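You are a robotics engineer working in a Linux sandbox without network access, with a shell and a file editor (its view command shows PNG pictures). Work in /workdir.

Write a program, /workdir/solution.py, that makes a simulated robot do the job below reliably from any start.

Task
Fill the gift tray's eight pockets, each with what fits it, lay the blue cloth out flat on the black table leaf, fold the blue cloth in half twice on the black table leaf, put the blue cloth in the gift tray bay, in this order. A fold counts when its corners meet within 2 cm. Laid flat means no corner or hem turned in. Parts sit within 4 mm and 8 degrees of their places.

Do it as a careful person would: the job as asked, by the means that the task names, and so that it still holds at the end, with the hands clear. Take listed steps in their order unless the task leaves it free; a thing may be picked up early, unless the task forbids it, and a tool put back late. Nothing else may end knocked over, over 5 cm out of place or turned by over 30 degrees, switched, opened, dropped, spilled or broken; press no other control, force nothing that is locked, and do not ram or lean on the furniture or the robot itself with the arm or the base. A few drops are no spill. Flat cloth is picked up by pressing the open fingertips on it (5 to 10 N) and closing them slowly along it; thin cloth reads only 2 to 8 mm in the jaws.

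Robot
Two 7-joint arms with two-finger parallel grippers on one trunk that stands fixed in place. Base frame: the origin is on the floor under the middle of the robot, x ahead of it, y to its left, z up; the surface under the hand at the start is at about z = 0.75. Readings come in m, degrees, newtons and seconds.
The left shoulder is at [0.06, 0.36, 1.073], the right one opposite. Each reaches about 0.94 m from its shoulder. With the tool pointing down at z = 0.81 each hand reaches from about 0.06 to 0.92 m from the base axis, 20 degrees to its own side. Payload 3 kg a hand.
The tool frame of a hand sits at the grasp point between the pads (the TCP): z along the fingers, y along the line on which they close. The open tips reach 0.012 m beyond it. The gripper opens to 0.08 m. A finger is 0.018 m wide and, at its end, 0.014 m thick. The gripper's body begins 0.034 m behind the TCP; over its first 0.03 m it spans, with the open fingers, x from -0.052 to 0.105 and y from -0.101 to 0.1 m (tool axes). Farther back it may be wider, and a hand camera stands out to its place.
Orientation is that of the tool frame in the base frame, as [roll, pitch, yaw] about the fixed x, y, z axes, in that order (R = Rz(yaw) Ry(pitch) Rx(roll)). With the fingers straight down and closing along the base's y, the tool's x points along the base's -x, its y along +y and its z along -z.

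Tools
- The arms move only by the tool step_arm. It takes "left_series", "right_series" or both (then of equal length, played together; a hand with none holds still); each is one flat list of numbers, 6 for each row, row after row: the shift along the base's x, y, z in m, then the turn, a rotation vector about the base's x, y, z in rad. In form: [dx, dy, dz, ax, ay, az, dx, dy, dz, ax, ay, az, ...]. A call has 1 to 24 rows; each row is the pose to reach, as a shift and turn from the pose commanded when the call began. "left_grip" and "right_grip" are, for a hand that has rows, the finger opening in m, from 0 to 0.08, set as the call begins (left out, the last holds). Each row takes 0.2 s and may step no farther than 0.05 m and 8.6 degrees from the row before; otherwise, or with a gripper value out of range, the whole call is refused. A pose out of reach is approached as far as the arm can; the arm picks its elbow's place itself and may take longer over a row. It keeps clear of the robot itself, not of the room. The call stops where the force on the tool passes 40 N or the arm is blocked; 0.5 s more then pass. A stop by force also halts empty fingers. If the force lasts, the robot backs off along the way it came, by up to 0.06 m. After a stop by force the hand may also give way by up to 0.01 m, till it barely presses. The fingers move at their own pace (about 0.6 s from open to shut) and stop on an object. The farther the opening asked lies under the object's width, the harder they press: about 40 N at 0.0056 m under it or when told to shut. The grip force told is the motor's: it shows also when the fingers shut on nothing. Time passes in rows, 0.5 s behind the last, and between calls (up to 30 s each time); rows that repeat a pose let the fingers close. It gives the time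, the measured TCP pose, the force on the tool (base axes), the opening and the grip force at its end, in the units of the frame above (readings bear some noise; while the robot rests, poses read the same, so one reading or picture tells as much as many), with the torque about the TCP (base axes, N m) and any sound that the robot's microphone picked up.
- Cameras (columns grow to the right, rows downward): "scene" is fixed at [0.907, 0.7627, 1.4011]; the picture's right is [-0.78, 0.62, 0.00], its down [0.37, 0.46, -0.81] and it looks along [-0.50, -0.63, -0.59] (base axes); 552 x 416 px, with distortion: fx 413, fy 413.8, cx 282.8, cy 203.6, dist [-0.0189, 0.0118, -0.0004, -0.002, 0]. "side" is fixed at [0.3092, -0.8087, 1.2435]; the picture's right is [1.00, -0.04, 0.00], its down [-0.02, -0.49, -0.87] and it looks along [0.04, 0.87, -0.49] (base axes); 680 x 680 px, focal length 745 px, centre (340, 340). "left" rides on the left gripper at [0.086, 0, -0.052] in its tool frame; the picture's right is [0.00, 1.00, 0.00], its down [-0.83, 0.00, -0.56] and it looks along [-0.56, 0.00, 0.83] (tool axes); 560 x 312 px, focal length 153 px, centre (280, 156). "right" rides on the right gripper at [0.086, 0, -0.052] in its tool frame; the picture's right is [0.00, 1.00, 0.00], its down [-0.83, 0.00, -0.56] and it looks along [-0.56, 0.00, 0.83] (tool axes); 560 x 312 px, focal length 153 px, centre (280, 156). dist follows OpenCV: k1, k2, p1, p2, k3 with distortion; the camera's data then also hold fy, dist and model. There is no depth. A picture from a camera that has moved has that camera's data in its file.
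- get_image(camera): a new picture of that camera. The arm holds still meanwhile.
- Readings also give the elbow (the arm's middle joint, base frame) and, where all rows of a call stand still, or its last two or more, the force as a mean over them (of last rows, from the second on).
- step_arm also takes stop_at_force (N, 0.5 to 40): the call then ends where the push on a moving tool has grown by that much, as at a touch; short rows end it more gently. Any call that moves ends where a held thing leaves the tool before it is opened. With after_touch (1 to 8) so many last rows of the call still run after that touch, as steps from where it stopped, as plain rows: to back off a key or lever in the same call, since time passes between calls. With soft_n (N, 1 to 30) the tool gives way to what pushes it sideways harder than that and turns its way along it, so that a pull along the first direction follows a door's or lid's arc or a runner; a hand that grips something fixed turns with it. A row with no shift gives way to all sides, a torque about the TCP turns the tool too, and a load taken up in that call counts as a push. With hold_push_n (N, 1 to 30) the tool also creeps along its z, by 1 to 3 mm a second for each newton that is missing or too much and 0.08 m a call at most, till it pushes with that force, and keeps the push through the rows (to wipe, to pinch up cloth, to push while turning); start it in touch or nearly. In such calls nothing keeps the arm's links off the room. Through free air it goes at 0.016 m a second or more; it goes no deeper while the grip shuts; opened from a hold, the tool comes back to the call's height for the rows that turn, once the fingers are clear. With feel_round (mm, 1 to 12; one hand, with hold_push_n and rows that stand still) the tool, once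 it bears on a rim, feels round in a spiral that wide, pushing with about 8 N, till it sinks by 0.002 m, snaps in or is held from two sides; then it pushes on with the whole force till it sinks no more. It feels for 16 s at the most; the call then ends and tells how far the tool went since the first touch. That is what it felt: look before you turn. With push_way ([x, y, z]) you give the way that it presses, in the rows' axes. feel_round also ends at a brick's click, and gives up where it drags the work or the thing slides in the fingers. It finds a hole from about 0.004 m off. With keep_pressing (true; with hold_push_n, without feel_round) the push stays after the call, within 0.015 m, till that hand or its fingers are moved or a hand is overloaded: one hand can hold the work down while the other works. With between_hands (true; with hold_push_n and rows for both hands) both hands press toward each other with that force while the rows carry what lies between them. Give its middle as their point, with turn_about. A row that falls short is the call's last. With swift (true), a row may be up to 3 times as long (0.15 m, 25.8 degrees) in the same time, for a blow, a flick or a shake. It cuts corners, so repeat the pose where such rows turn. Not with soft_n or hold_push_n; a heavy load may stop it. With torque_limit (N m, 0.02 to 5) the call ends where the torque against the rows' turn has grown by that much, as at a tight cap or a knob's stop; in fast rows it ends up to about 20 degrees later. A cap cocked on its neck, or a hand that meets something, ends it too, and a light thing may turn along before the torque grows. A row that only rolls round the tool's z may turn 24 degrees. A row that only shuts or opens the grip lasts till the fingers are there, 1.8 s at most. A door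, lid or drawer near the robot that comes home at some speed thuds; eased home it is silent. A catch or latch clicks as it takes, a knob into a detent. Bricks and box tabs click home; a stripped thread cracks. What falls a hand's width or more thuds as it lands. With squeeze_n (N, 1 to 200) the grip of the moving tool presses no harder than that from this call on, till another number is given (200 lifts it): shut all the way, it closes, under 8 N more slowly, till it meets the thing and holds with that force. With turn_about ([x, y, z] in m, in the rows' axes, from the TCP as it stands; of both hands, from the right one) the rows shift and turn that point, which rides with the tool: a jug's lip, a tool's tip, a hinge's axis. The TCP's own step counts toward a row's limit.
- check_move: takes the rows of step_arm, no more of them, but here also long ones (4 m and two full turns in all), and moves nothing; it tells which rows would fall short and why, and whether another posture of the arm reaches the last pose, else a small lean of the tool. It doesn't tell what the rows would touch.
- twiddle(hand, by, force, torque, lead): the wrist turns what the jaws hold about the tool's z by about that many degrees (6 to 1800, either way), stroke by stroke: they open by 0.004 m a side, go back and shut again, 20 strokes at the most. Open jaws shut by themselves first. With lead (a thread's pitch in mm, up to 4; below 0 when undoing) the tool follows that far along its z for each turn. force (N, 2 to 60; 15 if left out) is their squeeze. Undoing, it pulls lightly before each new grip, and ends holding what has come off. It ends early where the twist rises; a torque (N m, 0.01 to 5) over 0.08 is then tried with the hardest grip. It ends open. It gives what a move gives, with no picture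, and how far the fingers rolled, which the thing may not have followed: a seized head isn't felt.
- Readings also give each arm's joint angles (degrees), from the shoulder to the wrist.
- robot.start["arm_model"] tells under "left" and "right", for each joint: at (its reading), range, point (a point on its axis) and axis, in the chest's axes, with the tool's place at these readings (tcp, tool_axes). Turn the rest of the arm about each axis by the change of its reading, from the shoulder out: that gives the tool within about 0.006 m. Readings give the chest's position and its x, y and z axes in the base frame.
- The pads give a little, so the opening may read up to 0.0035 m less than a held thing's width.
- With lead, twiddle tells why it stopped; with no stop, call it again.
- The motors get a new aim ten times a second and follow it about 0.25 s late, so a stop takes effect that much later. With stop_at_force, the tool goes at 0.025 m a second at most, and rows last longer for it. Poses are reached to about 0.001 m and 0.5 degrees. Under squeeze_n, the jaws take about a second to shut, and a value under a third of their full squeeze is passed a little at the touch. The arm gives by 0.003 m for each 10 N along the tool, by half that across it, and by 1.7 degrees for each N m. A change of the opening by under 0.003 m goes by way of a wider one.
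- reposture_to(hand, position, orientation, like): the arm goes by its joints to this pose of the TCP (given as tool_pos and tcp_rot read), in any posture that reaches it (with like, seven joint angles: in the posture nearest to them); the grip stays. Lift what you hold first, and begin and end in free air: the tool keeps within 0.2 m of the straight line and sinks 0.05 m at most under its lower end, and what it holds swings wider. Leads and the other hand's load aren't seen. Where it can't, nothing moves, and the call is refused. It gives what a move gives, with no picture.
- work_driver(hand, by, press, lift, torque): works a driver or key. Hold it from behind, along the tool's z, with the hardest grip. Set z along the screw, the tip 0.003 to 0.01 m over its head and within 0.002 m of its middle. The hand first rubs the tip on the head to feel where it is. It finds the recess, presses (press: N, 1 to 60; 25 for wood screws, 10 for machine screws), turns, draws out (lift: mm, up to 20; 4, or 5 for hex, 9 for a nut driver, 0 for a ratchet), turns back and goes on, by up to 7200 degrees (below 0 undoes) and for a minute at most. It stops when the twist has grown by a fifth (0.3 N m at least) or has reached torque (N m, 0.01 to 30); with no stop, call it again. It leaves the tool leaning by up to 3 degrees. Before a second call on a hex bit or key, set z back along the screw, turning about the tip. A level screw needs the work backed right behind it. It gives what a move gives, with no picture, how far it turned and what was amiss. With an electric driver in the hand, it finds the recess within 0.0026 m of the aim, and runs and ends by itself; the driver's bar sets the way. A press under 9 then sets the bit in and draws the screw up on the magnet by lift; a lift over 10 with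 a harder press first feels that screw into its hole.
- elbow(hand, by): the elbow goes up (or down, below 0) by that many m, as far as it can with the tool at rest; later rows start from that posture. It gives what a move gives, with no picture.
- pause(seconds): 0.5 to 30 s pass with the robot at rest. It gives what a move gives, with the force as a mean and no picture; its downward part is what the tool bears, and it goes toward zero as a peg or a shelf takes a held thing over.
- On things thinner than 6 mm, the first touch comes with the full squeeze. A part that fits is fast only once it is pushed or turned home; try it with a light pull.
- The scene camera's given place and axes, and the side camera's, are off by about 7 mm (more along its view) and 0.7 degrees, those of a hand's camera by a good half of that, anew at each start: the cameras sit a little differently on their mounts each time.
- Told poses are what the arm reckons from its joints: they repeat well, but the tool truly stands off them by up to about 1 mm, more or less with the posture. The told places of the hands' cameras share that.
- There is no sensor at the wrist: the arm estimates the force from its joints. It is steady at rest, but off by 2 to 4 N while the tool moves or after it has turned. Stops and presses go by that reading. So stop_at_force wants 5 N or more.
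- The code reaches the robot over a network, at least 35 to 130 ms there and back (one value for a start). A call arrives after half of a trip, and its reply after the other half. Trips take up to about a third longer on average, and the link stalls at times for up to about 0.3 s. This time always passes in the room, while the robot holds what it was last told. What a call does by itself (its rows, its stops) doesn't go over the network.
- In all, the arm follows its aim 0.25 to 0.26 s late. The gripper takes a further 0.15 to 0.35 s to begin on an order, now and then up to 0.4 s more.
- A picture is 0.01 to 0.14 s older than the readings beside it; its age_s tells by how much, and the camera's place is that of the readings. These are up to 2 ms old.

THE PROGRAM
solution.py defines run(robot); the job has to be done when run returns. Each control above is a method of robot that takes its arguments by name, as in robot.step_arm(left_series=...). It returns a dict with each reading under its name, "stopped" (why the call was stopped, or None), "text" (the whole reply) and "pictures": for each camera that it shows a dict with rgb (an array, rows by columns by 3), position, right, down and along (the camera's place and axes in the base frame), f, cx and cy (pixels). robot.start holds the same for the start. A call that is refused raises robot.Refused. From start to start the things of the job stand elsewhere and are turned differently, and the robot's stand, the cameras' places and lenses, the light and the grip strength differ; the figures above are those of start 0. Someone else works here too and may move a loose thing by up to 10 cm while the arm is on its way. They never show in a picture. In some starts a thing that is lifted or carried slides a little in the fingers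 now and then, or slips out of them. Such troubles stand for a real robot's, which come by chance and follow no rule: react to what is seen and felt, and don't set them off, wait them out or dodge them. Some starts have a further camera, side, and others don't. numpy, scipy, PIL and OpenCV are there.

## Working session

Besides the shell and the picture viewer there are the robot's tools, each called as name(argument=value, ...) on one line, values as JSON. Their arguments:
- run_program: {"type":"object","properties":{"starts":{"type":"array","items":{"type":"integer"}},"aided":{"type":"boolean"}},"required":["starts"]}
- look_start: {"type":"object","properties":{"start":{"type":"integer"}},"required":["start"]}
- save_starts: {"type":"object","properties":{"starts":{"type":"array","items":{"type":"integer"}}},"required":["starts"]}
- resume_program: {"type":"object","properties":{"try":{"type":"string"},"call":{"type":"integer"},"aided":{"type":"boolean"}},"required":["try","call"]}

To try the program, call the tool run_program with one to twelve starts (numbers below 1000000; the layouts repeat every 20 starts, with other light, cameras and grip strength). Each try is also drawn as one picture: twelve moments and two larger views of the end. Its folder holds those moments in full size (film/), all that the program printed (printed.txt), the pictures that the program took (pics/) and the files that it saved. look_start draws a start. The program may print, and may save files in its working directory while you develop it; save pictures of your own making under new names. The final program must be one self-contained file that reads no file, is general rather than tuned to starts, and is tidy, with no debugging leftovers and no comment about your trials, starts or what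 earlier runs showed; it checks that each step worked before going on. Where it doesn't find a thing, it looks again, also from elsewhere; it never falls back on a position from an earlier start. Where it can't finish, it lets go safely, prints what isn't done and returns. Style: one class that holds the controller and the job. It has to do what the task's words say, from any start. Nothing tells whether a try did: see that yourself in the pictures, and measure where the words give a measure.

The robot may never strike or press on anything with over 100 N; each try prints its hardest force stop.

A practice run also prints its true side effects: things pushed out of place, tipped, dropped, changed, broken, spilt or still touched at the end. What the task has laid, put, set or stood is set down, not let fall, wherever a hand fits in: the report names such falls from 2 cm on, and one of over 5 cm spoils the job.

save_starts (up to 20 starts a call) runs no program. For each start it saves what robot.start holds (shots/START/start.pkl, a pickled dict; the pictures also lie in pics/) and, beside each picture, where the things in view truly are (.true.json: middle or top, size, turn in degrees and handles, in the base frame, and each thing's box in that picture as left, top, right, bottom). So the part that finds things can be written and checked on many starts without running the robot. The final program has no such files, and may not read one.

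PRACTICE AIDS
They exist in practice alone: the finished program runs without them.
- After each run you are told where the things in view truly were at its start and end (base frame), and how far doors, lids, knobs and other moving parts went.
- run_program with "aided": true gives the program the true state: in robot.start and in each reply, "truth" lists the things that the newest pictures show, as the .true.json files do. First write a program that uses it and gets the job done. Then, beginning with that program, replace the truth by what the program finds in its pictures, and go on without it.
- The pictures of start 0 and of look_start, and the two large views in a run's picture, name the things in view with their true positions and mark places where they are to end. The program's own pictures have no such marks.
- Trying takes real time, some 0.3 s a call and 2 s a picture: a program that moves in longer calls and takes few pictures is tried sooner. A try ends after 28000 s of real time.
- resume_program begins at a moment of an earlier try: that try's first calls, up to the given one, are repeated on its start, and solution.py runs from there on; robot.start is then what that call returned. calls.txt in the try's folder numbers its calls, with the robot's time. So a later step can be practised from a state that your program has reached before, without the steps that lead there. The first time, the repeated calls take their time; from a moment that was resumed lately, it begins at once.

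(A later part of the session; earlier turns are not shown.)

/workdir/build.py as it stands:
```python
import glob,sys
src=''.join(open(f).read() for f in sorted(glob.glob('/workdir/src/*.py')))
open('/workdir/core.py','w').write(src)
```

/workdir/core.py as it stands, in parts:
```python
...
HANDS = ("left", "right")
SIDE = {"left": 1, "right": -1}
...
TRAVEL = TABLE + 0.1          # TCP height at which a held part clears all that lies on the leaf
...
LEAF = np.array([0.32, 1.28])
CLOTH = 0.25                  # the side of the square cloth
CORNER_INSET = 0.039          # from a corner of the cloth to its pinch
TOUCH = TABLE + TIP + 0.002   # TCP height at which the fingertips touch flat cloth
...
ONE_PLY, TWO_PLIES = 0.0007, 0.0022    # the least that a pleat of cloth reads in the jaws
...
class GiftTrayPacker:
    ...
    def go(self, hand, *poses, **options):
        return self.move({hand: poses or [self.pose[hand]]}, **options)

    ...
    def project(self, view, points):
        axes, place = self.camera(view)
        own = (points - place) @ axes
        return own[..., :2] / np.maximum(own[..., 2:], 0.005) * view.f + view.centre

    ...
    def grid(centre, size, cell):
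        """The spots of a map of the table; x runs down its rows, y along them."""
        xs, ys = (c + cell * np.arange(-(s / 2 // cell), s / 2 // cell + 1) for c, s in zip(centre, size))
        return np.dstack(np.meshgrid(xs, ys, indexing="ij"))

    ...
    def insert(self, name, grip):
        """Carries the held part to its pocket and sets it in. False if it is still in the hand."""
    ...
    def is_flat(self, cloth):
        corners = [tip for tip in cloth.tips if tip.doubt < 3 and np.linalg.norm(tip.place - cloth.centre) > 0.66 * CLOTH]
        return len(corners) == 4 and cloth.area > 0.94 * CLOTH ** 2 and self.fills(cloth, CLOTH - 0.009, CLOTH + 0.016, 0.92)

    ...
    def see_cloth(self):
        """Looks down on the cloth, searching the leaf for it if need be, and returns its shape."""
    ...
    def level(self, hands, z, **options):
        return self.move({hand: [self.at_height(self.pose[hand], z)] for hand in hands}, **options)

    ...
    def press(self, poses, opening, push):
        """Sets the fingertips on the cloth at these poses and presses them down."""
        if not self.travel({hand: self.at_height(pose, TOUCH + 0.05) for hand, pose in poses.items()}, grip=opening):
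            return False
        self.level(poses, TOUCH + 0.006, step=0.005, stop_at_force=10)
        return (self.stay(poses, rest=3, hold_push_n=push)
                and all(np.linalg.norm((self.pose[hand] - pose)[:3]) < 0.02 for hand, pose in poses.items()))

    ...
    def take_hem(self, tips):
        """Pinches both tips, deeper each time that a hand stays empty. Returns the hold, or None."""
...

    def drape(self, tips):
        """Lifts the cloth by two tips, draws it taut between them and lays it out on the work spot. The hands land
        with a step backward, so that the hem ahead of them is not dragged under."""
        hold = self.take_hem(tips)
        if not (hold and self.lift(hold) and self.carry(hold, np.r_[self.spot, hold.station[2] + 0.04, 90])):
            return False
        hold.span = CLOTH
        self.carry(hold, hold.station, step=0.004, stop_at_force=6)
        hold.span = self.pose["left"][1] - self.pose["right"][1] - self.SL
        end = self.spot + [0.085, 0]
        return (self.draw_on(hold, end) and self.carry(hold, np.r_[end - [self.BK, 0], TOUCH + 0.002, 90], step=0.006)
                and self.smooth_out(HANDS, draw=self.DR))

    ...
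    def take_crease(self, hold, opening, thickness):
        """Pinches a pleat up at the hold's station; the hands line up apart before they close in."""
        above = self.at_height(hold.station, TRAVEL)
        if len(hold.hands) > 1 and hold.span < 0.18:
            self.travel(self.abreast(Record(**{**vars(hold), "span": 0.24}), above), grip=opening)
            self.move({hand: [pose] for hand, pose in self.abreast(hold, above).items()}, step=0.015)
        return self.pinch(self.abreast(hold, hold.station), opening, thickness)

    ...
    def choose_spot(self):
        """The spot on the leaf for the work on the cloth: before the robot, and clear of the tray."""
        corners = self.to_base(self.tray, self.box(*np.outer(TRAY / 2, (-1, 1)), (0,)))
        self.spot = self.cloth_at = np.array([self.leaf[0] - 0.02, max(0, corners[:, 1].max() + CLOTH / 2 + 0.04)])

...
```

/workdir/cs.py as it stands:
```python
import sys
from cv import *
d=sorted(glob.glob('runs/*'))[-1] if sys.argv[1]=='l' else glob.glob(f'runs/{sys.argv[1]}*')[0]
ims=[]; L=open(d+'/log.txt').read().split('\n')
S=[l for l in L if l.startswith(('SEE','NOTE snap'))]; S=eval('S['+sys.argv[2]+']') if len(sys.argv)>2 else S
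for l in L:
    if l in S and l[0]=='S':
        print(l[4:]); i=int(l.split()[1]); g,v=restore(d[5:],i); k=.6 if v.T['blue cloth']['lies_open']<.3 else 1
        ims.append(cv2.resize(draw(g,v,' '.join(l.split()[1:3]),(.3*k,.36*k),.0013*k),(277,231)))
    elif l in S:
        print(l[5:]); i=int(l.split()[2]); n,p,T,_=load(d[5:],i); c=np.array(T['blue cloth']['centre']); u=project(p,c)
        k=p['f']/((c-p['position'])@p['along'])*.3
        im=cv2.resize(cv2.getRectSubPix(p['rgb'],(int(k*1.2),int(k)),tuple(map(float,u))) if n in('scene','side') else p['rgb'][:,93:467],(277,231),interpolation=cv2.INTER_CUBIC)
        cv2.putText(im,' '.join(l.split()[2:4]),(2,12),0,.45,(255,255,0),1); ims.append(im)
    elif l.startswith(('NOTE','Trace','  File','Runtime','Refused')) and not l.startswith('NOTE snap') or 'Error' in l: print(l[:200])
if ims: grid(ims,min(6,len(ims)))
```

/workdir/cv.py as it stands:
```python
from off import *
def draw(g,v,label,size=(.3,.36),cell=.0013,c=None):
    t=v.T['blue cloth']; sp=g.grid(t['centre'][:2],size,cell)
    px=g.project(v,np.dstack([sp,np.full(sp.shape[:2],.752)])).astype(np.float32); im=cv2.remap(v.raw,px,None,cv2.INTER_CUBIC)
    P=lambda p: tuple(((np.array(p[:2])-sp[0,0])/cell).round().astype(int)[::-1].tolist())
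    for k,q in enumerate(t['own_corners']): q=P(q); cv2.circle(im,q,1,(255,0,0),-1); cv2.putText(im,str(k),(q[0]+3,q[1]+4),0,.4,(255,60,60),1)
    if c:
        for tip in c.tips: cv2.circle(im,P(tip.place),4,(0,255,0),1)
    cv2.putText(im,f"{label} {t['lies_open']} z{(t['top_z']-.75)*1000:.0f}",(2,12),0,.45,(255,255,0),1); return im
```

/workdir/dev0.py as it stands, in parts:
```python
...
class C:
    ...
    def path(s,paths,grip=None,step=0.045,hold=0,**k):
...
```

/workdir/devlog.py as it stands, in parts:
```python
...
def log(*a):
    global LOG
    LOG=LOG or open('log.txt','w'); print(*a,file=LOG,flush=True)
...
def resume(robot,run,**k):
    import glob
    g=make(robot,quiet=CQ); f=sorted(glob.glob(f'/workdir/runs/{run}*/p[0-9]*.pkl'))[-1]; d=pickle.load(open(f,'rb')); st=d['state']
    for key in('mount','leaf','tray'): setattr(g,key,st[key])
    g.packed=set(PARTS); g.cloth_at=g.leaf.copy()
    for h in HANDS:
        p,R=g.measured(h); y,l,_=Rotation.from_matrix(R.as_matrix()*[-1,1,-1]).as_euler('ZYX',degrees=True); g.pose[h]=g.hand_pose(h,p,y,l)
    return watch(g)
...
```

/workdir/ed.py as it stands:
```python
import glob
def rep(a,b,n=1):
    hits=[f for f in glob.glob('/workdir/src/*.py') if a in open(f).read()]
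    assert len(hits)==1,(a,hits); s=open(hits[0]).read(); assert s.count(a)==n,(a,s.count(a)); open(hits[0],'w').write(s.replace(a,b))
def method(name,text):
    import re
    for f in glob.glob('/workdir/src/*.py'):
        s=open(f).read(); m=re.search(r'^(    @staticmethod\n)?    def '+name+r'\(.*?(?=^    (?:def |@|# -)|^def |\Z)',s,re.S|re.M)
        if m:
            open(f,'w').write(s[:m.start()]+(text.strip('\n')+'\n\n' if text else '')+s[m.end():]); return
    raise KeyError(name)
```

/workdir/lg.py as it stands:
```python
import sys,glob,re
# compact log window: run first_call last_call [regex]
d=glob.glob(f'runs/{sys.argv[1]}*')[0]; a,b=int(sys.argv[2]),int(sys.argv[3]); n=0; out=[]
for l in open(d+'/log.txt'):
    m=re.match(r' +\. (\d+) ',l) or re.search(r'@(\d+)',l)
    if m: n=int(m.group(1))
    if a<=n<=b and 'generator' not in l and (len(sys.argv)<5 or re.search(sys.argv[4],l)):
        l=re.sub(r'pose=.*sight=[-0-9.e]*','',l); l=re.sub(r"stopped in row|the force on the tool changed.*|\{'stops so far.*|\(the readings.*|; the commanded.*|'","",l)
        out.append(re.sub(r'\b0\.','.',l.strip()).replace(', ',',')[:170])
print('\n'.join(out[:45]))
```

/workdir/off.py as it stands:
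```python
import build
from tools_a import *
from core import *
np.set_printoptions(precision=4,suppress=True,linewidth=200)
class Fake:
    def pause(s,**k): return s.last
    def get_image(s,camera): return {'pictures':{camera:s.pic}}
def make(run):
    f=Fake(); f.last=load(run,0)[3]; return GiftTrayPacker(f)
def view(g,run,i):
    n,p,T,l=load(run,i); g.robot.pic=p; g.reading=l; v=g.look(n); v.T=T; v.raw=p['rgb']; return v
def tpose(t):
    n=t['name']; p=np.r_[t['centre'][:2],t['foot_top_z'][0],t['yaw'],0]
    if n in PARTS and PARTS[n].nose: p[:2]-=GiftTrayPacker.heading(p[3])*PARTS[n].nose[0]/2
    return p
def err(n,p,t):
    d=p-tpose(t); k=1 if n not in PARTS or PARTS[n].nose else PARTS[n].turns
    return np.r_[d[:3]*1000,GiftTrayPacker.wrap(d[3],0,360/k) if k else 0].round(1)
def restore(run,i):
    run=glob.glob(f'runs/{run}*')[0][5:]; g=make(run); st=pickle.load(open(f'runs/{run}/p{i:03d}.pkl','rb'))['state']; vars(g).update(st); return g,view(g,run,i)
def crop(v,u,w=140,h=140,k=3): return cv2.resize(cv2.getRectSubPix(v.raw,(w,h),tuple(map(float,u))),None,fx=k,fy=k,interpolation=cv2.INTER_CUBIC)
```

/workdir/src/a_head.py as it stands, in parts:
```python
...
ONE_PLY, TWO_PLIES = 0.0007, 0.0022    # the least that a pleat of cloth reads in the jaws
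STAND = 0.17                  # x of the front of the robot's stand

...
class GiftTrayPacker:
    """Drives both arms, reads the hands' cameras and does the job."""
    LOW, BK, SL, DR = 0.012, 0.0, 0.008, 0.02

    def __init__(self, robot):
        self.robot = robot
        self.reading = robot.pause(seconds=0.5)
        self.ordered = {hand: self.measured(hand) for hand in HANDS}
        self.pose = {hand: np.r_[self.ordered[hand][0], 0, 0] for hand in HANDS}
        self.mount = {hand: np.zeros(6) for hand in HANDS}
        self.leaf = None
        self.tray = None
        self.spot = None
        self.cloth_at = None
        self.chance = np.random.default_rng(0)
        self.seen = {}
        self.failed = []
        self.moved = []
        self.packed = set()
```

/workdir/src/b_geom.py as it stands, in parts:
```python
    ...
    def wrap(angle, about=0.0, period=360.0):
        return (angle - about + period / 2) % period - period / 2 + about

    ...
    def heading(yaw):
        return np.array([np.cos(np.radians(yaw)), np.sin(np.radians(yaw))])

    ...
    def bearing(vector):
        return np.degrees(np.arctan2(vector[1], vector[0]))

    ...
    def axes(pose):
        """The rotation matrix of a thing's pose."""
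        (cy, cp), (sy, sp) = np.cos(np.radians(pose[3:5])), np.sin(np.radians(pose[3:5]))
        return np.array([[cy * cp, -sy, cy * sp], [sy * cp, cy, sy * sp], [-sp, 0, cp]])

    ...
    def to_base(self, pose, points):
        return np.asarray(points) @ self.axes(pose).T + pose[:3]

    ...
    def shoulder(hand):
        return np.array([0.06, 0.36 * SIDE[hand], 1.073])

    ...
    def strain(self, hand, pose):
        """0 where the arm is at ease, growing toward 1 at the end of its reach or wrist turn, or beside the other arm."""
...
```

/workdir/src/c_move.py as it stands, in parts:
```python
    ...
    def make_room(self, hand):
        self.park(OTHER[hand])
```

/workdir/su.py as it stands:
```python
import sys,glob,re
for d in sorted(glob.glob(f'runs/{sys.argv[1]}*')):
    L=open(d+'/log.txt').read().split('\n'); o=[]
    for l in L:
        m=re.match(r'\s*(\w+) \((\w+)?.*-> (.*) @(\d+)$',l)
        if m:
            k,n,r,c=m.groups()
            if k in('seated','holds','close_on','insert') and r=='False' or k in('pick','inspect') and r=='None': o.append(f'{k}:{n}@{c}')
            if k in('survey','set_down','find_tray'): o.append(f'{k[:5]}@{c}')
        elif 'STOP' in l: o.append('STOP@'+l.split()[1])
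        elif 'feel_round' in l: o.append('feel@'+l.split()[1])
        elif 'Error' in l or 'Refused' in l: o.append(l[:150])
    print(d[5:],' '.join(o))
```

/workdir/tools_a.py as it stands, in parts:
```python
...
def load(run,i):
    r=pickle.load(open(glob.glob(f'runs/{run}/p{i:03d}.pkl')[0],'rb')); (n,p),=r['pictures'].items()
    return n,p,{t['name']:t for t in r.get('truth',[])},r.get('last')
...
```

```bash
cd /workdir; cat > cm.py <<'EOF'
import sys,re
from cv import *
# compact montage of several runs: one row (or more) each
rows=[]; W=int(sys.argv[2]) if len(sys.argv)>2 else 8
for d in sorted(glob.glob(f'runs/{sys.argv[1]}*')):
    ims=[]; out=d[5:]+' '
    for l in open(d+'/log.txt').read().split('\n'):
        if l.startswith('SEE'):
            w=l.split(); i=int(w[1]); g,v=restore(d[5:],i)
            ims.append(cv2.resize(draw(g,v,d[-2:]+':'+' '.join(w[1:3]),(.31,.31),.0013),(200,200),interpolation=cv2.INTER_AREA))
            out+=' => '+' '.join(w[1:5]+w[6:7]+(w[9:] if w[9]=='s' else w[9:10])).replace(' ?','')+'\n   '
        elif l.startswith('NOTE'): out+=re.sub(r'@\d+|var |stopped in row|no take_hem.*','',l[5:]).replace('0.00','').replace(', ',',').strip()[:110]+'; '
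        elif l.startswith(('Trace','  File','Runtime','Refused')) or 'Error' in l: out+=l[:200]+'\n'
    print(out.rstrip()); rows+=ims+[np.zeros((200,200,3),np.uint8)]*(-len(ims)%W)
grid(rows,W)
EOF
python3 cm.py 045
```

```text
045_start27 packed 6 363 540;  => 123 @365 0.33 [130,221] [106,98,171,108]
   A; hem 3 2; ;  => 125 @377 0.38 [172,216] [144,59,182,198]
   B; hem 0 3; no pinch  [0.0401,0.0398]; held 0.135 [17,2];  => 128 @417 0.81 [221,251] [213,245,222,178]
   C; hem 2 1; ;  => 130 @430 0.88 [237,249] [231,241,221,203]
   A; hem 3 2; held 0.174 [17,17];  => 132 @461 0.91 [246,249] [236,242,236,214]
   B; hem 1 0; held 0.206 [17,14];  => 134 @490 0.59 [241,244] [217,235,240,182]
   C; hem 2 1; held 0.177 [17,17];  => 136 @521 0.84 [246,246] [200,198,240,237]
   A; hem 0 3; ;  => 138 @534 0.81 [239,248] [189,199,236,235]
045_start31 packed 8 285 406;  => 79 @290 0.35 [153,192] [105,97,211,106]
   A; hem 3 2; held 0.136 [18,25];  => 82 @324 0.81 [234,244] [244,191,230,225]
   B; hem 1 0; held 0.189 [23,21];  => 84 @355 0.95 [246,247] [234,242,242,235]
   C; hem 3 2; held 0.19 [2,21];  => 86 @387 0.89 [246,249] [244,192,237,241]
   A; hem 1 0; held 0.191 [68,2];  => 88 @418 0.89 [227,251] [240,195,245,199]
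   B; hem - 3; held 0.165 [78,22];  => 90 @449 0.86 [233,250] [205,226,245,227]
   C; hem 3 2; held 0.184 [21,2];  => 92 @476 0.85 [220,250] [242,194,228,190]
   A; hem - 1; held 0.16 [2,21];  => 94 @507 0.88 [224,252] [243,194,243,189]
045_start44 packed 6 423 610;  => 124 @425 0.3 [155,185] [118,64,109,128]
   A; hem 2 0; ;  => 126 @438 0.32 [153,201] [130,68,113,144]
   B; hem 2 0; no pinch  [0.04,0.04]; held 0.154 [17,2];  => 129 @483 0.47 [173,323] [231,219,221,234]
   C; hem 3 2; held 0.159 [29,23];  => 131 @515 0.46 [172,320] [231,213,217,236]
   A; hem 3 2; held 0.161 [84,23];  => 133 @546 0.59 [213,231] [145,153,213,187]
   B; hem 0 -; held 0.156 [2,17];  => 135 @578 0.92 [243,250] [224,237,221,202]
   C; hem 2 1; held 0.184 [2,17];  => 137 @608 0.86 [234,247] [229,228,216,241]
   A; hem 0 3; held 0.182 [2,17];  => 139 @640 0.9 [243,246] [231,241,244,226]
045_start49 packed 8 242 340;  => 67 @246 0.25 [124,181] [103,52,102,99]
   C; hem 0 -; held 0.122 [86,13];  => 70 @277 0.54 [232,235] [232,215,132,236]
   A; hem - 1; held 0.184 [2,17];  => 72 @308 0.95 [247,248] [245,235,233,239]
   B; hem 0 3; held 0.189 [2,92];  => 74 @339 0.92 [247,250] [242,245,214,226]
   C; hem 2 1; held 0.187 [2,17];  => 76 @368 0.88 [247,249] [244,231,191,243]
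   A; hem 1 0; held 0.168 [17,2];  => 78 @397 0.87 [231,254] [233,230,238,205]
   B; hem - 3; held 0.168 [23,2];  => 80 @429 0.84 [226,233] [194,197,227,204]
   C; hem 2 -; held 0.166 [2,23];  => 82 @461 0.8 [224,246] [236,179,224,195]
045_start57 packed 8 242 344;  => 65 @244 0.35 [161,213] [105,107,191,106]
   C; hem 3 2; held 0.129 [19,21];  => 68 @277 0.58 [211,228] [168,199,209,223]
   A; hem 1 0; no pinch  [0.0399,0.0401]; held 0.112 [27,17];  => 71 @323 0.65 [191,244] [163,236,189,187]
   B; hem - 3; held 0.161 [19,21];  => 73 @355 0.96 [250,251] [243,240,229,233]
   C; hem 3 2; held 0.183 [21,21]; no carry  [21,21]  12 (left hand): the arm was blocked (arm near the robot's body);;  => 75 @388 0.64 [170,325] [145,183,200,152]
   A; hem 2 -; ;  => 77 @402 0.65 [169,326] [148,179,185,167]
   B; hem 0 -; held 0.193 [21,19];  => 79 @433 0.63 [227,260] [220,226,107,229]
   C; hem 2 1; held 0.162 [21,19];  => 81 @467 0.88 [240,247] [236,219,238,237]
045_start66 packed 8 252 346;  => 72 @256 0.31 [148,191] [119,53,157,101]
   A; hem 3 -; held 0.112 [19,26]; no carry  [19,24];  => 74 @286 0.37 [115,293] [193,73,92,180]
   B; hem 0 -; held 0.22 [24,26];  => 76 @315 0.3 [110,309] [210,106,130,191]
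   C; hem 1 0; held 0.146 [19,27]; no carry  [19,29];  => 78 @346 0.32 [116,305] [171,165,121,177]
   A; hem - 0; ;  => 80 @358 0.33 [118,305] [170,166,119,180]
   B; hem 2 -; ;  => 82 @372 0.34 [121,310] [173,167,120,184]
   C; hem - 0; no pinch  [0.04,0.0397]; no pinch  [0.04,0.0398]; ;  => 86 @397 0.33 [123,303] [171,165,115,183]
   A; hem - 0; no pinch  [0.0403,0.04]; held 0.133 [22,3];  => 89 @436 0.37 [162,278] [200,160,96,197]
```

View /workdir/tmp/a.png

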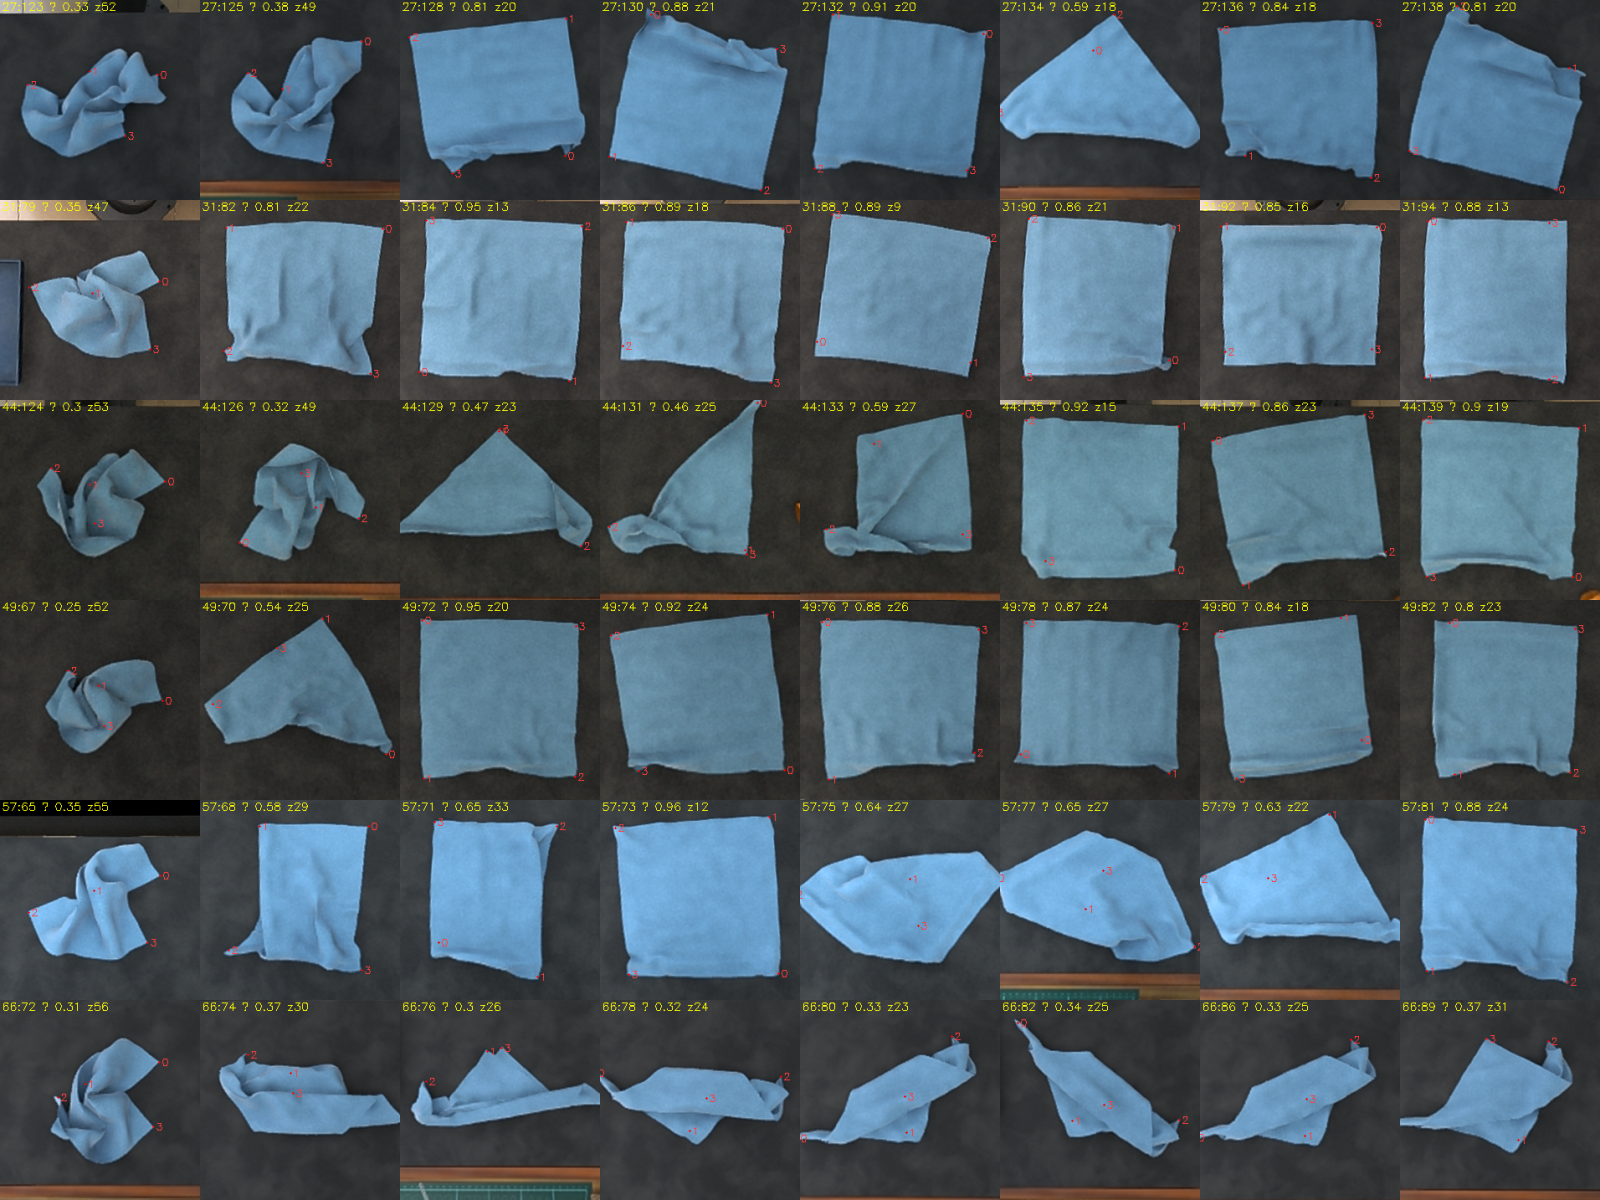

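```bash
cd /workdir && python3 - <<'EOF'
import re,glob,numpy as np
for d in sorted(glob.glob('runs/045*')):
    L=open(d+'/log.txt').read(); o=[]
    for m in re.finditer(r'find_tip \(cloth, \{index=\d+, place=(\[.*?\]).*?inward=([-\d.e]+).*?place=(\[.*?\]).*?inward=([-\d.e]+)',L):
        e=(np.array(eval(m[3]))-eval(m[1]))*1e3; o.append(f"{e[0]:.0f},{e[1]:.0f}/{(float(m[4])-float(m[2])+180)%360-180:.0f}")
    if d[-2:] in('27','31'): print(d[-2:],' '.join(o))
    print(d[-2:],' '.join(f"{float(a)-float(c):.3f}({b},{e})" for a,b,c,e in re.findall(r"l \[[^,]*, ([-\d.]+),[^F]*F\[[^,]*, ([-\d.]+),.* r \[[^,]*, ([-\d.]+),[^F]*F\[[^,]*, ([-\d.]+),.*'stop_at_force': 6",L)))
EOF
python3 lg.py 045_start27 461 470 ' \. '; python3 lg.py 045_start66 256 436 'passed'| cut -c1-150;  python3 lg.py 045_start57 370 377 ' \. ' | cut -c1-150
```

```text
27 52,-34/-54 -8,-2/59 -11,-8/-4 25,12/30 0,0/0 0,0/0 43,-13/-12 -8,-5/-12 -71,53/22 25,61/25 -27,26/16 -97,-6/-62 -3,1/2 -3,-2/-5 63,-9/-16 2,-2/-15
27 0.174(-2.4,2.9) 0.194(-3.5,3.6) 0.250(-0.9,-1.1) 0.182(-3.0,2.2)
31 -4,-3/-4 -24,-3/-6 -49,23/14 17,30/18 -62,22/18 13,30/17 -39,16/10 9,21/12 21,-38/-26 -77,-15/-30 4,-2/-3 -4,2/-1 13,-11/-10 -48,-7/-25
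31 0.193(-0.6,0.8) 0.195(-1.5,1.0) 0.196(-3.2,2.2) 0.202(-1.4,1.2) 0.171(-1.6,3.5) 0.189(-1.8,2.3) 0.166(-2.3,3.1)
44 0.251(-2.1,0.3) 0.168(-4.2,3.0) 0.186(-2.8,1.7) 0.160(-3.6,4.2) 0.197(-3.6,3.0) 0.186(-3.5,3.0)
49 0.249(-1.4,-0.2) 0.191(-0.8,1.0) 0.196(-0.7,0.0) 0.195(-2.8,3.2) 0.189(-2.7,0.7) 0.170(-2.8,3.6) 0.170(-3.0,2.5)
57 0.167(-1.3,0.9) 0.117(-2.1,2.3) 0.166(-4.5,2.8) 0.192(-3.2,2.9) 0.229(-3.4,3.6) 0.188(-2.7,5.1)
66 0.160(-2.3,4.0) 0.248(-2.9,3.0) 0.146(-4.3,2.9)
. 462 842.6 r [.4068,.0139,.8647] F[.1,.9,-.5] g0.0799 {right_grip: .08}
. 463 844.2 r [.4022,.0129,.8122] F[1.6,-2.1,1.6] g0.0799 {right_grip: .08}
. 464 846.6 r [.4026,.0129,.768] F[-3.2,.3,.1] g0.0799 {stop_at_force: 10}
. 465 848.1 r [.4028,.0132,.7632] F[-2.8,-.3,5.8] g0.0799 {hold_push_n: 5}
. 466 853.5 r [.42,.0406,.7632] F[-.1,2.1,.5] g0.0796 {hold_push_n: 6}
. 467 855.7 r [.3941,.0027,.7631] F[1.4,4.0,5.7] g0.0799 {hold_push_n: 6}
. 468 857.3 r [.3919,-.0002,.8451] F[.4,.8,-6.3] g0.0799
. 469 859.4 r [.4565,.0018,.9917] F[-.9,.5,-7.8] g0.0799 {right_grip: .08}
. 330 562.7 l [.4739,.0744,.7644] F[1.0,-.5,1.8] g0.0019 r [.4966,-.0686,.7628] F[-2.2,-.6,1.7] g0.0026 {hold_push_n: 7,squeeze_n: 7.5,left_grip: .0,r
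. 419 763.5 l [.4594,.0749,.765] F[-.7,1.4,2.3] g0.0026 r [.4782,-.055,.7631] F[.7,1.7,-1.4] g0.0117 {hold_push_n: 7,squeeze_n: 7.5,left_grip: .0,righ
. 430 786.9 l [.4775,.0698,.7646] F[-.8,-1.4,2.4] g0.0422 r [.4779,-.0687,.7629] F[-3.0,.1,-.4] g0.0405 {hold_push_n: 5,left_grip: .042,right_grip: .0
. 431 788.1 l [.4864,.07,.7646] F[.1,-2.6,1.9] g0.0422 r [.4857,-.0684,.7625] F[-5.8,-.6,-.8] g0.037 {hold_push_n: 5} STOP  4 (right hand): the force 
. 370 651.8 l [.3564,.092,1.0317] F[.7,.0,-1.1] g0.0021 r [.3547,-.0915,1.0323] F[-1.6,.8,-.7] g0.0021   {hardest press of base,trunk or arm so far: 3
. 371 653.1 l [.3558,.0962,1.0323] F[.2,-3.2,.6] g0.0021 r [.355,-.0961,1.0324] F[.8,2.9,1.1] g0.0021 {stop_at_force: 6} STOP  3 (right hand):
. 372 653.8 l [.3561,.0863,1.0339] F[-.3,.7,1.2] g0.0021 r [.3567,-.0866,1.0344] F[1.1,.4,.8] g0.0021   {hardest press of base,trunk or arm so far: 33
. 373 656.5 l [.1964,.0864,1.0433] F[-.3,.5,.2] g0.0021 r [.1968,-.0867,1.0445] F[.4,.6,.6] g0.0021   {hardest press of base,trunk or arm so far: 33 N
. 374 660.2 l [.1946,.0878,.8156] F[-1.4,-1.4,-1.9] g0.0021 r [.1961,-.0865,.8168] F[-.5,.7,.5] g0.0021  STOP  12 (left hand): the arm was blocked (ar
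. 375 663.3 l [.1943,.0879,1.12] F[-1.0,-.3,-.1] g0.0021 r [.1966,-.087,1.1199] F[.0,.3,1.4] g0.0021   {hardest press of base,trunk or arm so far: 33 
. 376 665.2 l [.3556,.0879,1.1197] F[-.6,-.9,.1] g0.0021 r [.3571,-.0873,1.1199] F[.5,.6,.8] g0.0021   {hardest press of base,trunk or arm so far: 33 
. 377 666.4 l [.3553,.0879,1.1198] F[-1.5,-.6,.1] g0.0401 {left_grip: .04}  {hardest press of base,trunk or arm so far: 33 N,stops so far: 2}
```

```bash
cd /workdir && grep -n -m1 "hardest press" runs/045*/log.txt | cut -c1-260; cat > tmp/e1.py <<'EOF'
import sys; sys.path.insert(0,'/workdir')
from ed import *
method('arrange','''
    def slide(self, cloth, *way):
        """Presses on the cloth and takes it along a way of (place of its middle, turn). Returns its shape afterward."""
        depth = ndimage.distance_transform_edt(cloth.mask) - 500 * np.linalg.norm(cloth.spots - cloth.middle, axis=2)
        pivot = cloth.spots.reshape(-1, 2)[depth.argmax()]
        hand = "left" if pivot[1] > 0.12 and self.strain("left", np.r_[pivot, TRAVEL, -45, 0]) < 0.3 else "right"
        turn = way[-1][1]
        yaw = self.wrap(-turn, self.bearing(self.spot - self.shoulder(hand)[:2]) - 45 * SIDE[hand] - turn / 2, 180)
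        self.make_room(hand)
        if self.press({hand: np.r_[pivot, TOUCH, yaw, 0]}, np.clip(cloth.size[0] - 0.09, 0.03, 0.08), 6):
            self.go(hand, *(np.r_[self.to_base(np.r_[place, self.pose[hand][2], to, 0], np.r_[pivot - cloth.middle, 0]), yaw + to, 0]
                            for place, to in way), step=0.01, hold_push_n=self.PU)
        self.level([hand], TRAVEL, step=0.02)
        self.cloth_at = self.pose[hand][:2]
        return self.see_cloth()

    def arrange(self, cloth, tips):
        """Turns and slides the cloth till the two tips lie abreast on the far side of the work spot. Returns them, or None."""
        goal = self.spot + [CLOTH / 2 - 0.025, 0]
        for _ in range(4):
            left, right = (tip.place for tip in tips)
            turn, middle = self.wrap(90 - self.bearing(left - right)), (left + right) / 2
            if abs(turn) < 25 and np.linalg.norm(middle - goal) < 0.08 and max(left[0], right[0]) < goal[0] + 0.035:
                return tips
            turned = self.axes(np.r_[0, 0, 0, turn, 0])[:2, :2]
            way = [(self.spot + CLEAR, 0), (self.spot + CLEAR, turn)] if abs(turn) > 25 else []
            before, cloth = cloth, self.slide(cloth, *way, (goal - turned @ (middle - cloth.middle), turn))
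            tips = [self.find_tip(cloth, cloth.middle + turned @ (tip.place - before.middle), tip.inward + turn) for tip in tips]
        return None

    def iron(self, cloth, side):
        """Slides the side of the cloth that faces that way out over the leaf's edge and back, which draws it flat."""
        turn = self.wrap(180 - side)
        if abs(turn) > 45:
            cloth = self.slide(cloth, (self.spot + CLEAR, 0), (self.spot + CLEAR, turn))
        turn = self.wrap(-cloth.yaw, 0, 90)
        out = np.array([self.leaf[0] - LEAF[0] / 2 + 0.035, self.spot[1]])
        return self.slide(cloth, (self.spot, turn), (out, turn), (out, turn), (out, turn), (self.spot + [0.01, 0], turn))
''')
method('take_hem','''
    def take_hem(self, cloth, tips):
        """Pinches both tips, deeper each time that a hand stays empty. Returns the hold, or None."""
        for depth in CORNER_INSET + np.array([0, 0.005, 0.012]):
            tips = self.arrange(cloth, tips)
            if not tips:
                break
            left, right = (tip.place + depth * self.heading(tip.inward) for tip in tips)
            station = np.r_[(left + right) / 2, TOUCH, np.clip(self.bearing(left - right), 50, 130)]
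            hold = Record(hands=HANDS, span=max(np.linalg.norm(left - right), 0.12), lean=0, hang=CLOTH, low=self.LOW, station=station)
            if self.take_crease(hold, 0.04, ONE_PLY):
                return hold
            cloth = self.see_cloth()
            tips = [self.find_tip(cloth, tip.place, tip.inward) for tip in tips]
        return None
''')
rep("def drape(self, tips):","def drape(self, cloth, tips):")
rep("hold = self.take_hem(tips)","hold = self.take_hem(cloth, tips)")
rep("        end = self.spot + [0.085, 0]\n","        end, self.cloth_at = self.spot + [0.085, 0], self.spot\n")
method('find_tip','''
    def find_tip(self, cloth, place, inward):
        """The tip of the cloth that is most like one expected at that place."""
        return min(cloth.tips, key=lambda tip: (np.linalg.norm(tip.place - place) / 0.015 + min(tip.doubt, 4) / 2
                                                + abs(self.wrap(tip.inward - inward)) / 30))
''')
rep("STAND = 0.17 ","CLEAR = np.array([0.02, 0.04])         # from the work spot to where the cloth has room to turn\nSTAND = 0.17 ")
rep("LOW, BK, SL, DR = 0.012, 0.0, 0.008, 0.02","LOW, BK, SL, DR, PU = 0.012, 0.0, 0.008, 0.02, 7")
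EOF
python3 tmp/e1.py && python3 build.py && cat > solution.py <<'EOF'
import sys; sys.path.insert(0,'/workdir')
from exp import *
def run(robot):
    g=resume(robot,'022'); g.choose_spot()
    try:
        c=g.see_cloth()
        for g.LOW,g.BK in((.004,0),(.02,.012)):
            t=sorted(sorted(c.tips,key=lambda t:t.place[0]-.01*t.doubt)[-2:],key=lambda t:-t.place[1])
            if not g.drape(c,t): break
            c=g.iron(g.see_cloth(),0)
            if not g.is_flat(c): c=g.iron(c,180)
    except Exception: log(traceback.format_exc()); print('EXC')
EOF
```

```text
runs/045_start57/log.txt:653:      . 319 532.5 l [0.4613, 0.0585, 0.7797] F[-0.9, 1.4, 0.3] g0.0416 r [0.4646, -0.0615, 0.7792] F[-0.2, -0.2, -0.2] g0.0418  STOP stopped in row 3 (right hand): the arm was blocked (forearm on the other arm); the commanded pose 
```

resume_program(try="028_start32", call=336, aided=true)

```text
start 32: the program ran to its end; ended at 745 s after 78 calls; force stops 0; side effects: none; picture: runs/046_start32/film.png
truly, at the start (base frame, m): gift tray middle [0.501, -0.36, 0.758], turned 4.0 degrees; cleaner bottle middle [0.574, 0.398, 0.763], turned -68.0 degrees; mini driver middle [0.422, 0.249, 0.758], turned 171.0 degrees; lens brush middle [0.559, 0.121, 0.759], turned 51.0 degrees; gel pot middle [0.525, 0.209, 0.761], turned -134.0 degrees; pad pot middle [0.589, 0.215, 0.76], turned 103.0 degrees; screw vial middle [0.674, 0.18, 0.763], turned -15.0 degrees; hook box middle [0.663, 0.254, 0.759], turned 111.0 degrees; wax cube middle [0.402, 0.418, 0.761], turned 31.0 degrees; blue cloth middle [0.502, -0.055, 0.764], its own corners [[0.474, 0.041, 0.751], [0.483, -0.073, 0.752], [0.484, -0.156, 0.751], [0.592, 0.008, 0.751]], 34%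 lying open; black table leaf top [0.518, 0.0, 0.75], turned -90.0 degrees; gift tray bay top [0.497, -0.301, 0.753], turned 4.0 degrees; box near end wall middle [0.746, 0.166, 0.806], turned to 3.0 degrees (shut 0.0, open 90.0); box near end wall middle [0.745, 0.164, 0.803], turned to 0.0 degrees (shut 0.0, open 90.0); corner tab middle [0.741, 0.119, 0.807], turned to 5.0 degrees (shut 0.0, open 90.0); corner tab middle [0.754, 0.212, 0.805], turned to 0.0 degrees (shut 0.0, open 90.0)
truly, at the end (base frame, m): gift tray middle [0.501, -0.365, 0.758], turned 2.0 degrees; cleaner bottle middle [0.467, -0.442, 0.767], turned 2.0 degrees; mini driver middle [0.429, -0.404, 0.766], turned -179.0 degrees; lens brush middle [0.553, -0.4, 0.763], turned 2.0 degrees; gel pot middle [0.566, -0.443, 0.765], turned -57.0 degrees; pad pot middle [0.528, -0.48, 0.764], turned 91.0 degrees; screw vial middle [0.572, -0.484, 0.767], turned -27.0 degrees; hook box middle [0.442, -0.483, 0.763], turned 2.0 degrees; wax cube middle [0.487, -0.482, 0.765], turned 2.0 degrees; blue cloth middle [0.504, 0.002, 0.751], its own corners [[0.384, 0.126, 0.751], [0.381, -0.119, 0.751], [0.62, -0.115, 0.759], [0.62, 0.118, 0.765]], 98% lying open; black table leaf top [0.518, 0.0, 0.75], turned -90.0 degrees; gift tray bay top [0.499, -0.306, 0.753], turned 2.0 degrees; corner tab middle [0.741, 0.119, 0.807], turned to 5.0 degrees (shut 0.0, open 90.0); corner tab middle [0.741, 0.116, 0.804], turned to 0.0 degrees (shut 0.0, open 90.0); box near end wall middle [0.746, 0.166, 0.806], turned to 3.0 degrees (shut 0.0, open 90.0); left temple arm middle [0.75, -0.159, 0.779], turned to -0.0 degrees (shut 85.0, open 0.0)
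truly, parts that move: box near end wall turns from 0 (shut) to 90 (open) degrees: 3 at the start, 3 to 3 on the way, 3 at the end; box near end wall turns from 0 (shut) to 90 (open) degrees: 0 at the start, 0 to 0 on the way, 0 at the end; corner tab turns from 0 (shut) to 90 (open) degrees: 5 at the start, 0 to 5 on the way, 5 at the end; corner tab turns from 0 (shut) to 90 (open) degrees: 0 at the start, 0 to 0 on the way, 0 at the end; box near end wall turns from 0 (shut) to 90 (open) degrees: 3 at the start, 3 to 3 on the way, 3 at the end; left temple arm turns from 85 (shut) to 0 (open) degrees: -0 at the start, -0 to -0 on the way, -0 at the end
```

```bash
cd /workdir; python3 cs.py l | head -30
```

```text
0 FLAT @4 0.97 0.98 [247,253] 0.98 z8 [244,236,245,243] 1:0.0 2:0.9 3:0.5 0:0.0
NOTE held 0.193 [0.0019, 0.0019] @9
1 ? @24 0.9 0.9 [228,252] 0.98 z14 [244,211,200,227] 1:0.4 -:1.4 -:0.2 0:0.0
2 ? @33 0.89 0.89 [228,254] 0.97 z11 [245,200,219,222] -:0.0 0:0.1 1:0.1 -:0.9
3 FLAT @41 0.98 0.99 [249,253] 0.99 z15 [244,240,230,240] 3:2.3 0:0.0 1:0.0 2:2.1
NOTE held 0.194 [0.0019, 0.0019] @46
4 FLAT @61 0.98 0.99 [250,253] 0.98 z16 [245,240,234,234] 3:1.9 0:0.3 1:0.5 2:1.7
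5 FLAT @70 0.97 0.98 [245,255] 0.98 z16 [246,234,232,234] 1:0.7 2:2.3 3:2.1 0:0.8
6 FLAT @78 0.98 0.99 [248,255] 0.98 z15 [245,239,233,237] 1:0.6 2:2.6 3:1.7 0:0.4
```

View /workdir/tmp/a.png

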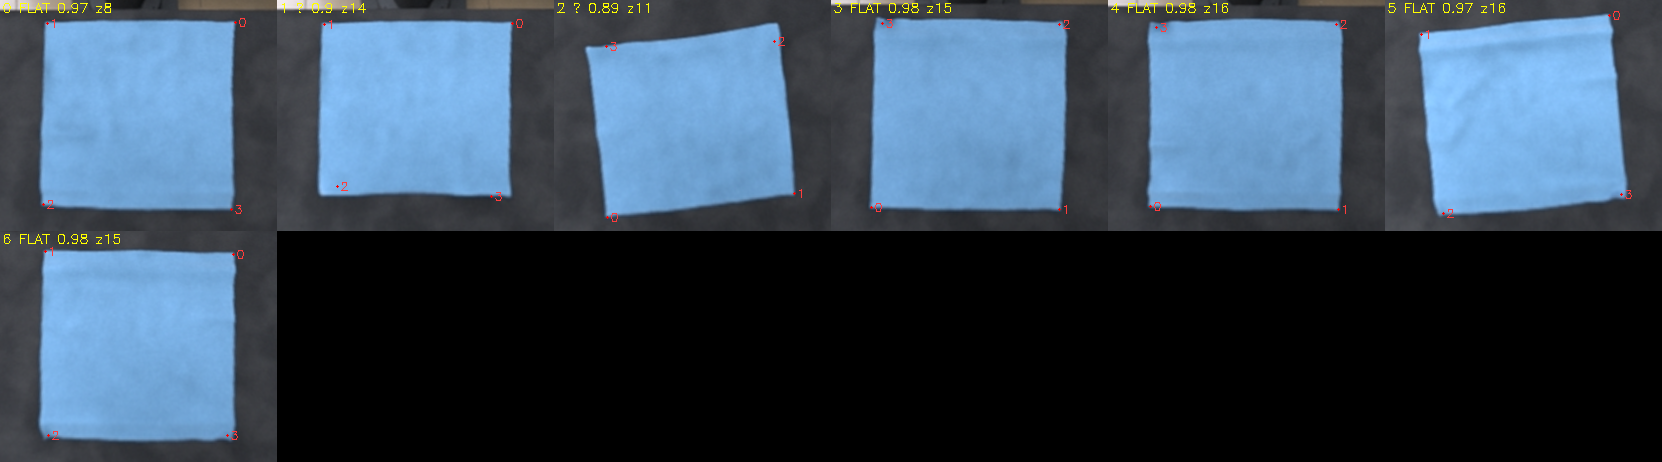

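```bash
cd /workdir && python3 - <<'EOF'
from off import *
ims=[]
for i in (1,2,3,4,6):
    g,v=restore('046',i); t=v.T['blue cloth']; print(i,np.round((np.array(t['own_corners'])-[0,0,.75])*1e3).tolist()[2:],{k:x for k,x in t.items() if k not in('own_corners','box','name','centre')} if i==6 else '')
    for k in (2,3):
        u=g.project(v,np.array(t['own_corners'][k])[None])[0]
        im=cv2.resize(cv2.getRectSubPix(v.raw,(30,30),tuple(map(float,u))),(160,160),interpolation=cv2.INTER_CUBIC); cv2.circle(im,(80,80),2,(255,0,0),-1); ims.append(im)
grid(ims,10)
f=cv2.imread('runs/046_start32/film.png'); print(f.shape)
a=cv2.imread('tmp/a.png'); f=f[-480:]; cv2.imwrite('tmp/a.png',np.vstack([a,cv2.resize(f,(1600,int(f.shape[0]*1600/f.shape[1])))]))
EOF
```

```text
1 [[581.0, -99.0, 1.0], [594.0, 101.0, 1.0]] 
2 [[412.0, 144.0, 1.0], [418.0, -75.0, 1.0]] 
3 [[377.0, 119.0, 9.0], [376.0, -111.0, 15.0]] 
4 [[375.0, 118.0, 9.0], [378.0, -116.0, 16.0]] 
6 [[620.0, -115.0, 9.0], [620.0, 118.0, 15.0]] {'corners': [[0.62, -0.115, 0.759], [0.62, 0.118, 0.765], [0.384, 0.126, 0.751], [0.381, -0.119, 0.751]], 'top_z': 0.765, 'lies_open': 0.98}
(1000, 1280, 3)
```

View /workdir/tmp/a.png

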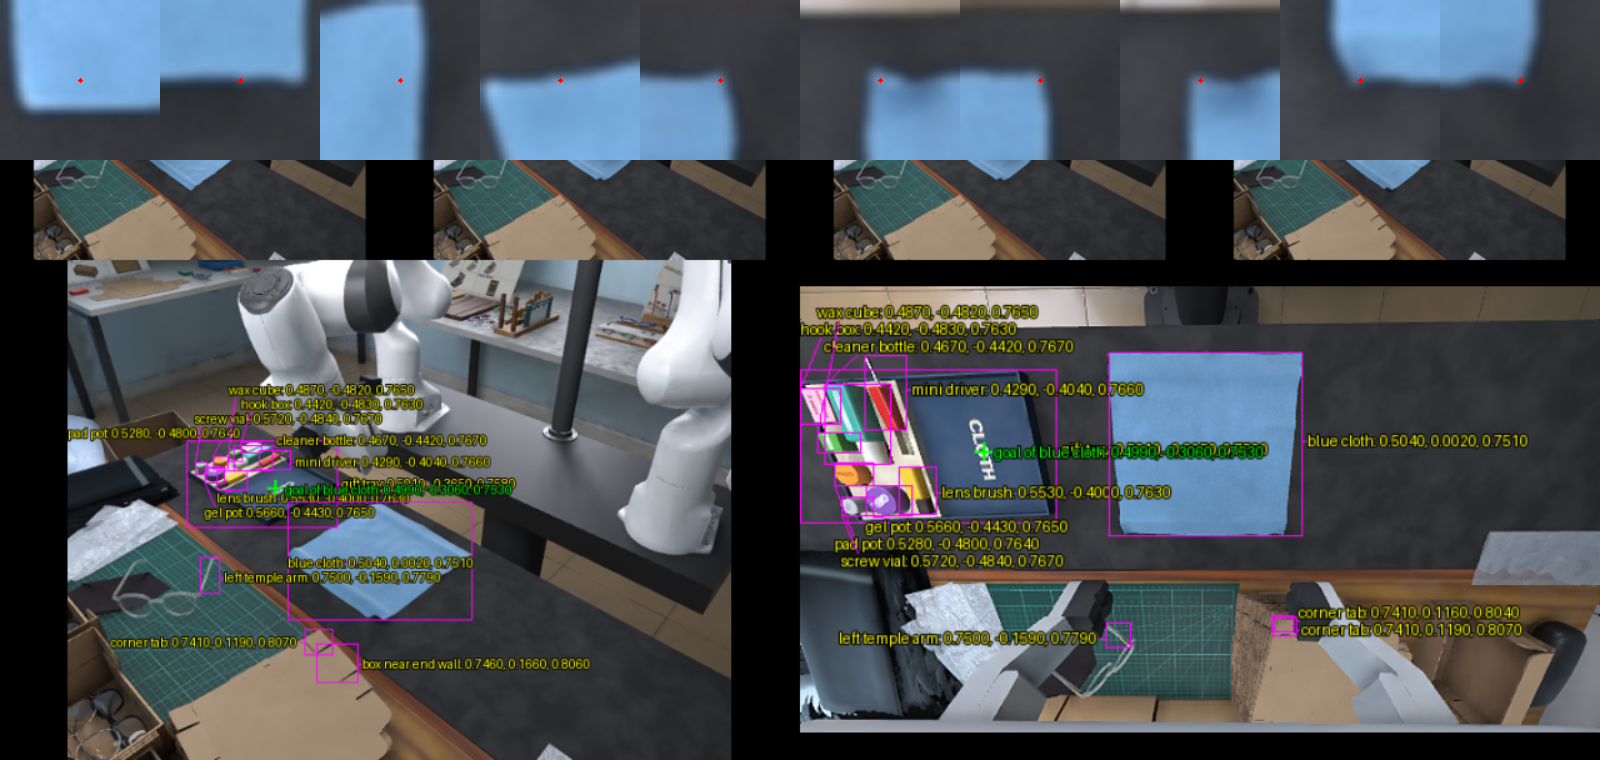

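```bash
cd /workdir && python3 su.py 045 | sed 's/ STOP@[0-9]*//g' | cut -c1-600; python3 - <<'EOF'
from off import *
for run,n in (('045_start27','screw vial'),('045_start44','pad pot')):
    last=None
    for i in range(120):
        try: _,p,T,_=load(run,i)
        except Exception: break
        if n in T and (last is None or np.linalg.norm(np.array(T[n]['centre'])-last)>.003): last=np.array(T[n]['centre']); print(run,i,last)
EOF
```

```text
045_start27 find_@6 surve@20 insert:mini@35 set_d@41 set_d@83 holds:wax@137 insert:wax@137 set_d@144 inspect:wax@146 pick:wax@146 surve@152 set_d@168 pick:screw@211 pick:screw@215 pick:screw@219 pick:screw@223 pick:screw@227 pick:screw@232 pick:screw@236 pick:screw@240 holds:gel@272 insert:gel@272 set_d@278 inspect:cleaner@300 pick:cleaner@300 surve@306 pick:cleaner@309 surve@315 pick:cleaner@318 surve@324 inspect:cleaner@327 pick:cleaner@327 surve@333 pick:cleaner@336 surve@342 pick:cleaner@345 surve@351 inspect:cleaner@354 pick:cleaner@354 surve@360 pick:cleaner@363
045_start31 find_@6 surve@20 set_d@41 set_d@77 pick:pad@165 pick:pad@172 set_d@188 set_d@225 set_d@263
045_start44 find_@6 surve@20 close_on:mini@37 pick:mini@37 set_d@52 set_d@108 set_d@145 insert:screw@238 surve@244 pick:screw@249 pick:screw@253 pick:screw@258 surve@264 pick:screw@270 surve@276 pick:screw@282 surve@288 pick:screw@294 surve@300 inspect:screw@310 pick:screw@310 set_d@325 inspect:pad@328 pick:pad@328 surve@334 pick:pad@339 pick:pad@343 pick:pad@347 pick:pad@352 close_on:pad@363 pick:pad@363 pick:pad@368 set_d@405
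045_start49 find_@6 surve@20 set_d@46 set_d@84 set_d@223
045_start57 find_@6 surve@20 set_d@94 set_d@145 set_d@219
045_start66 find_@6 surve@20 set_d@42 close_on:lens@67 pick:lens@67 set_d@141 set_d@195 set_d@230
045_start27 0 [0.484 0.35  0.763]
045_start27 42 [0.505 0.34  0.761]
045_start44 0 [0.572 0.244 0.76 ]
045_start44 91 [0.51  0.188 0.765]
```

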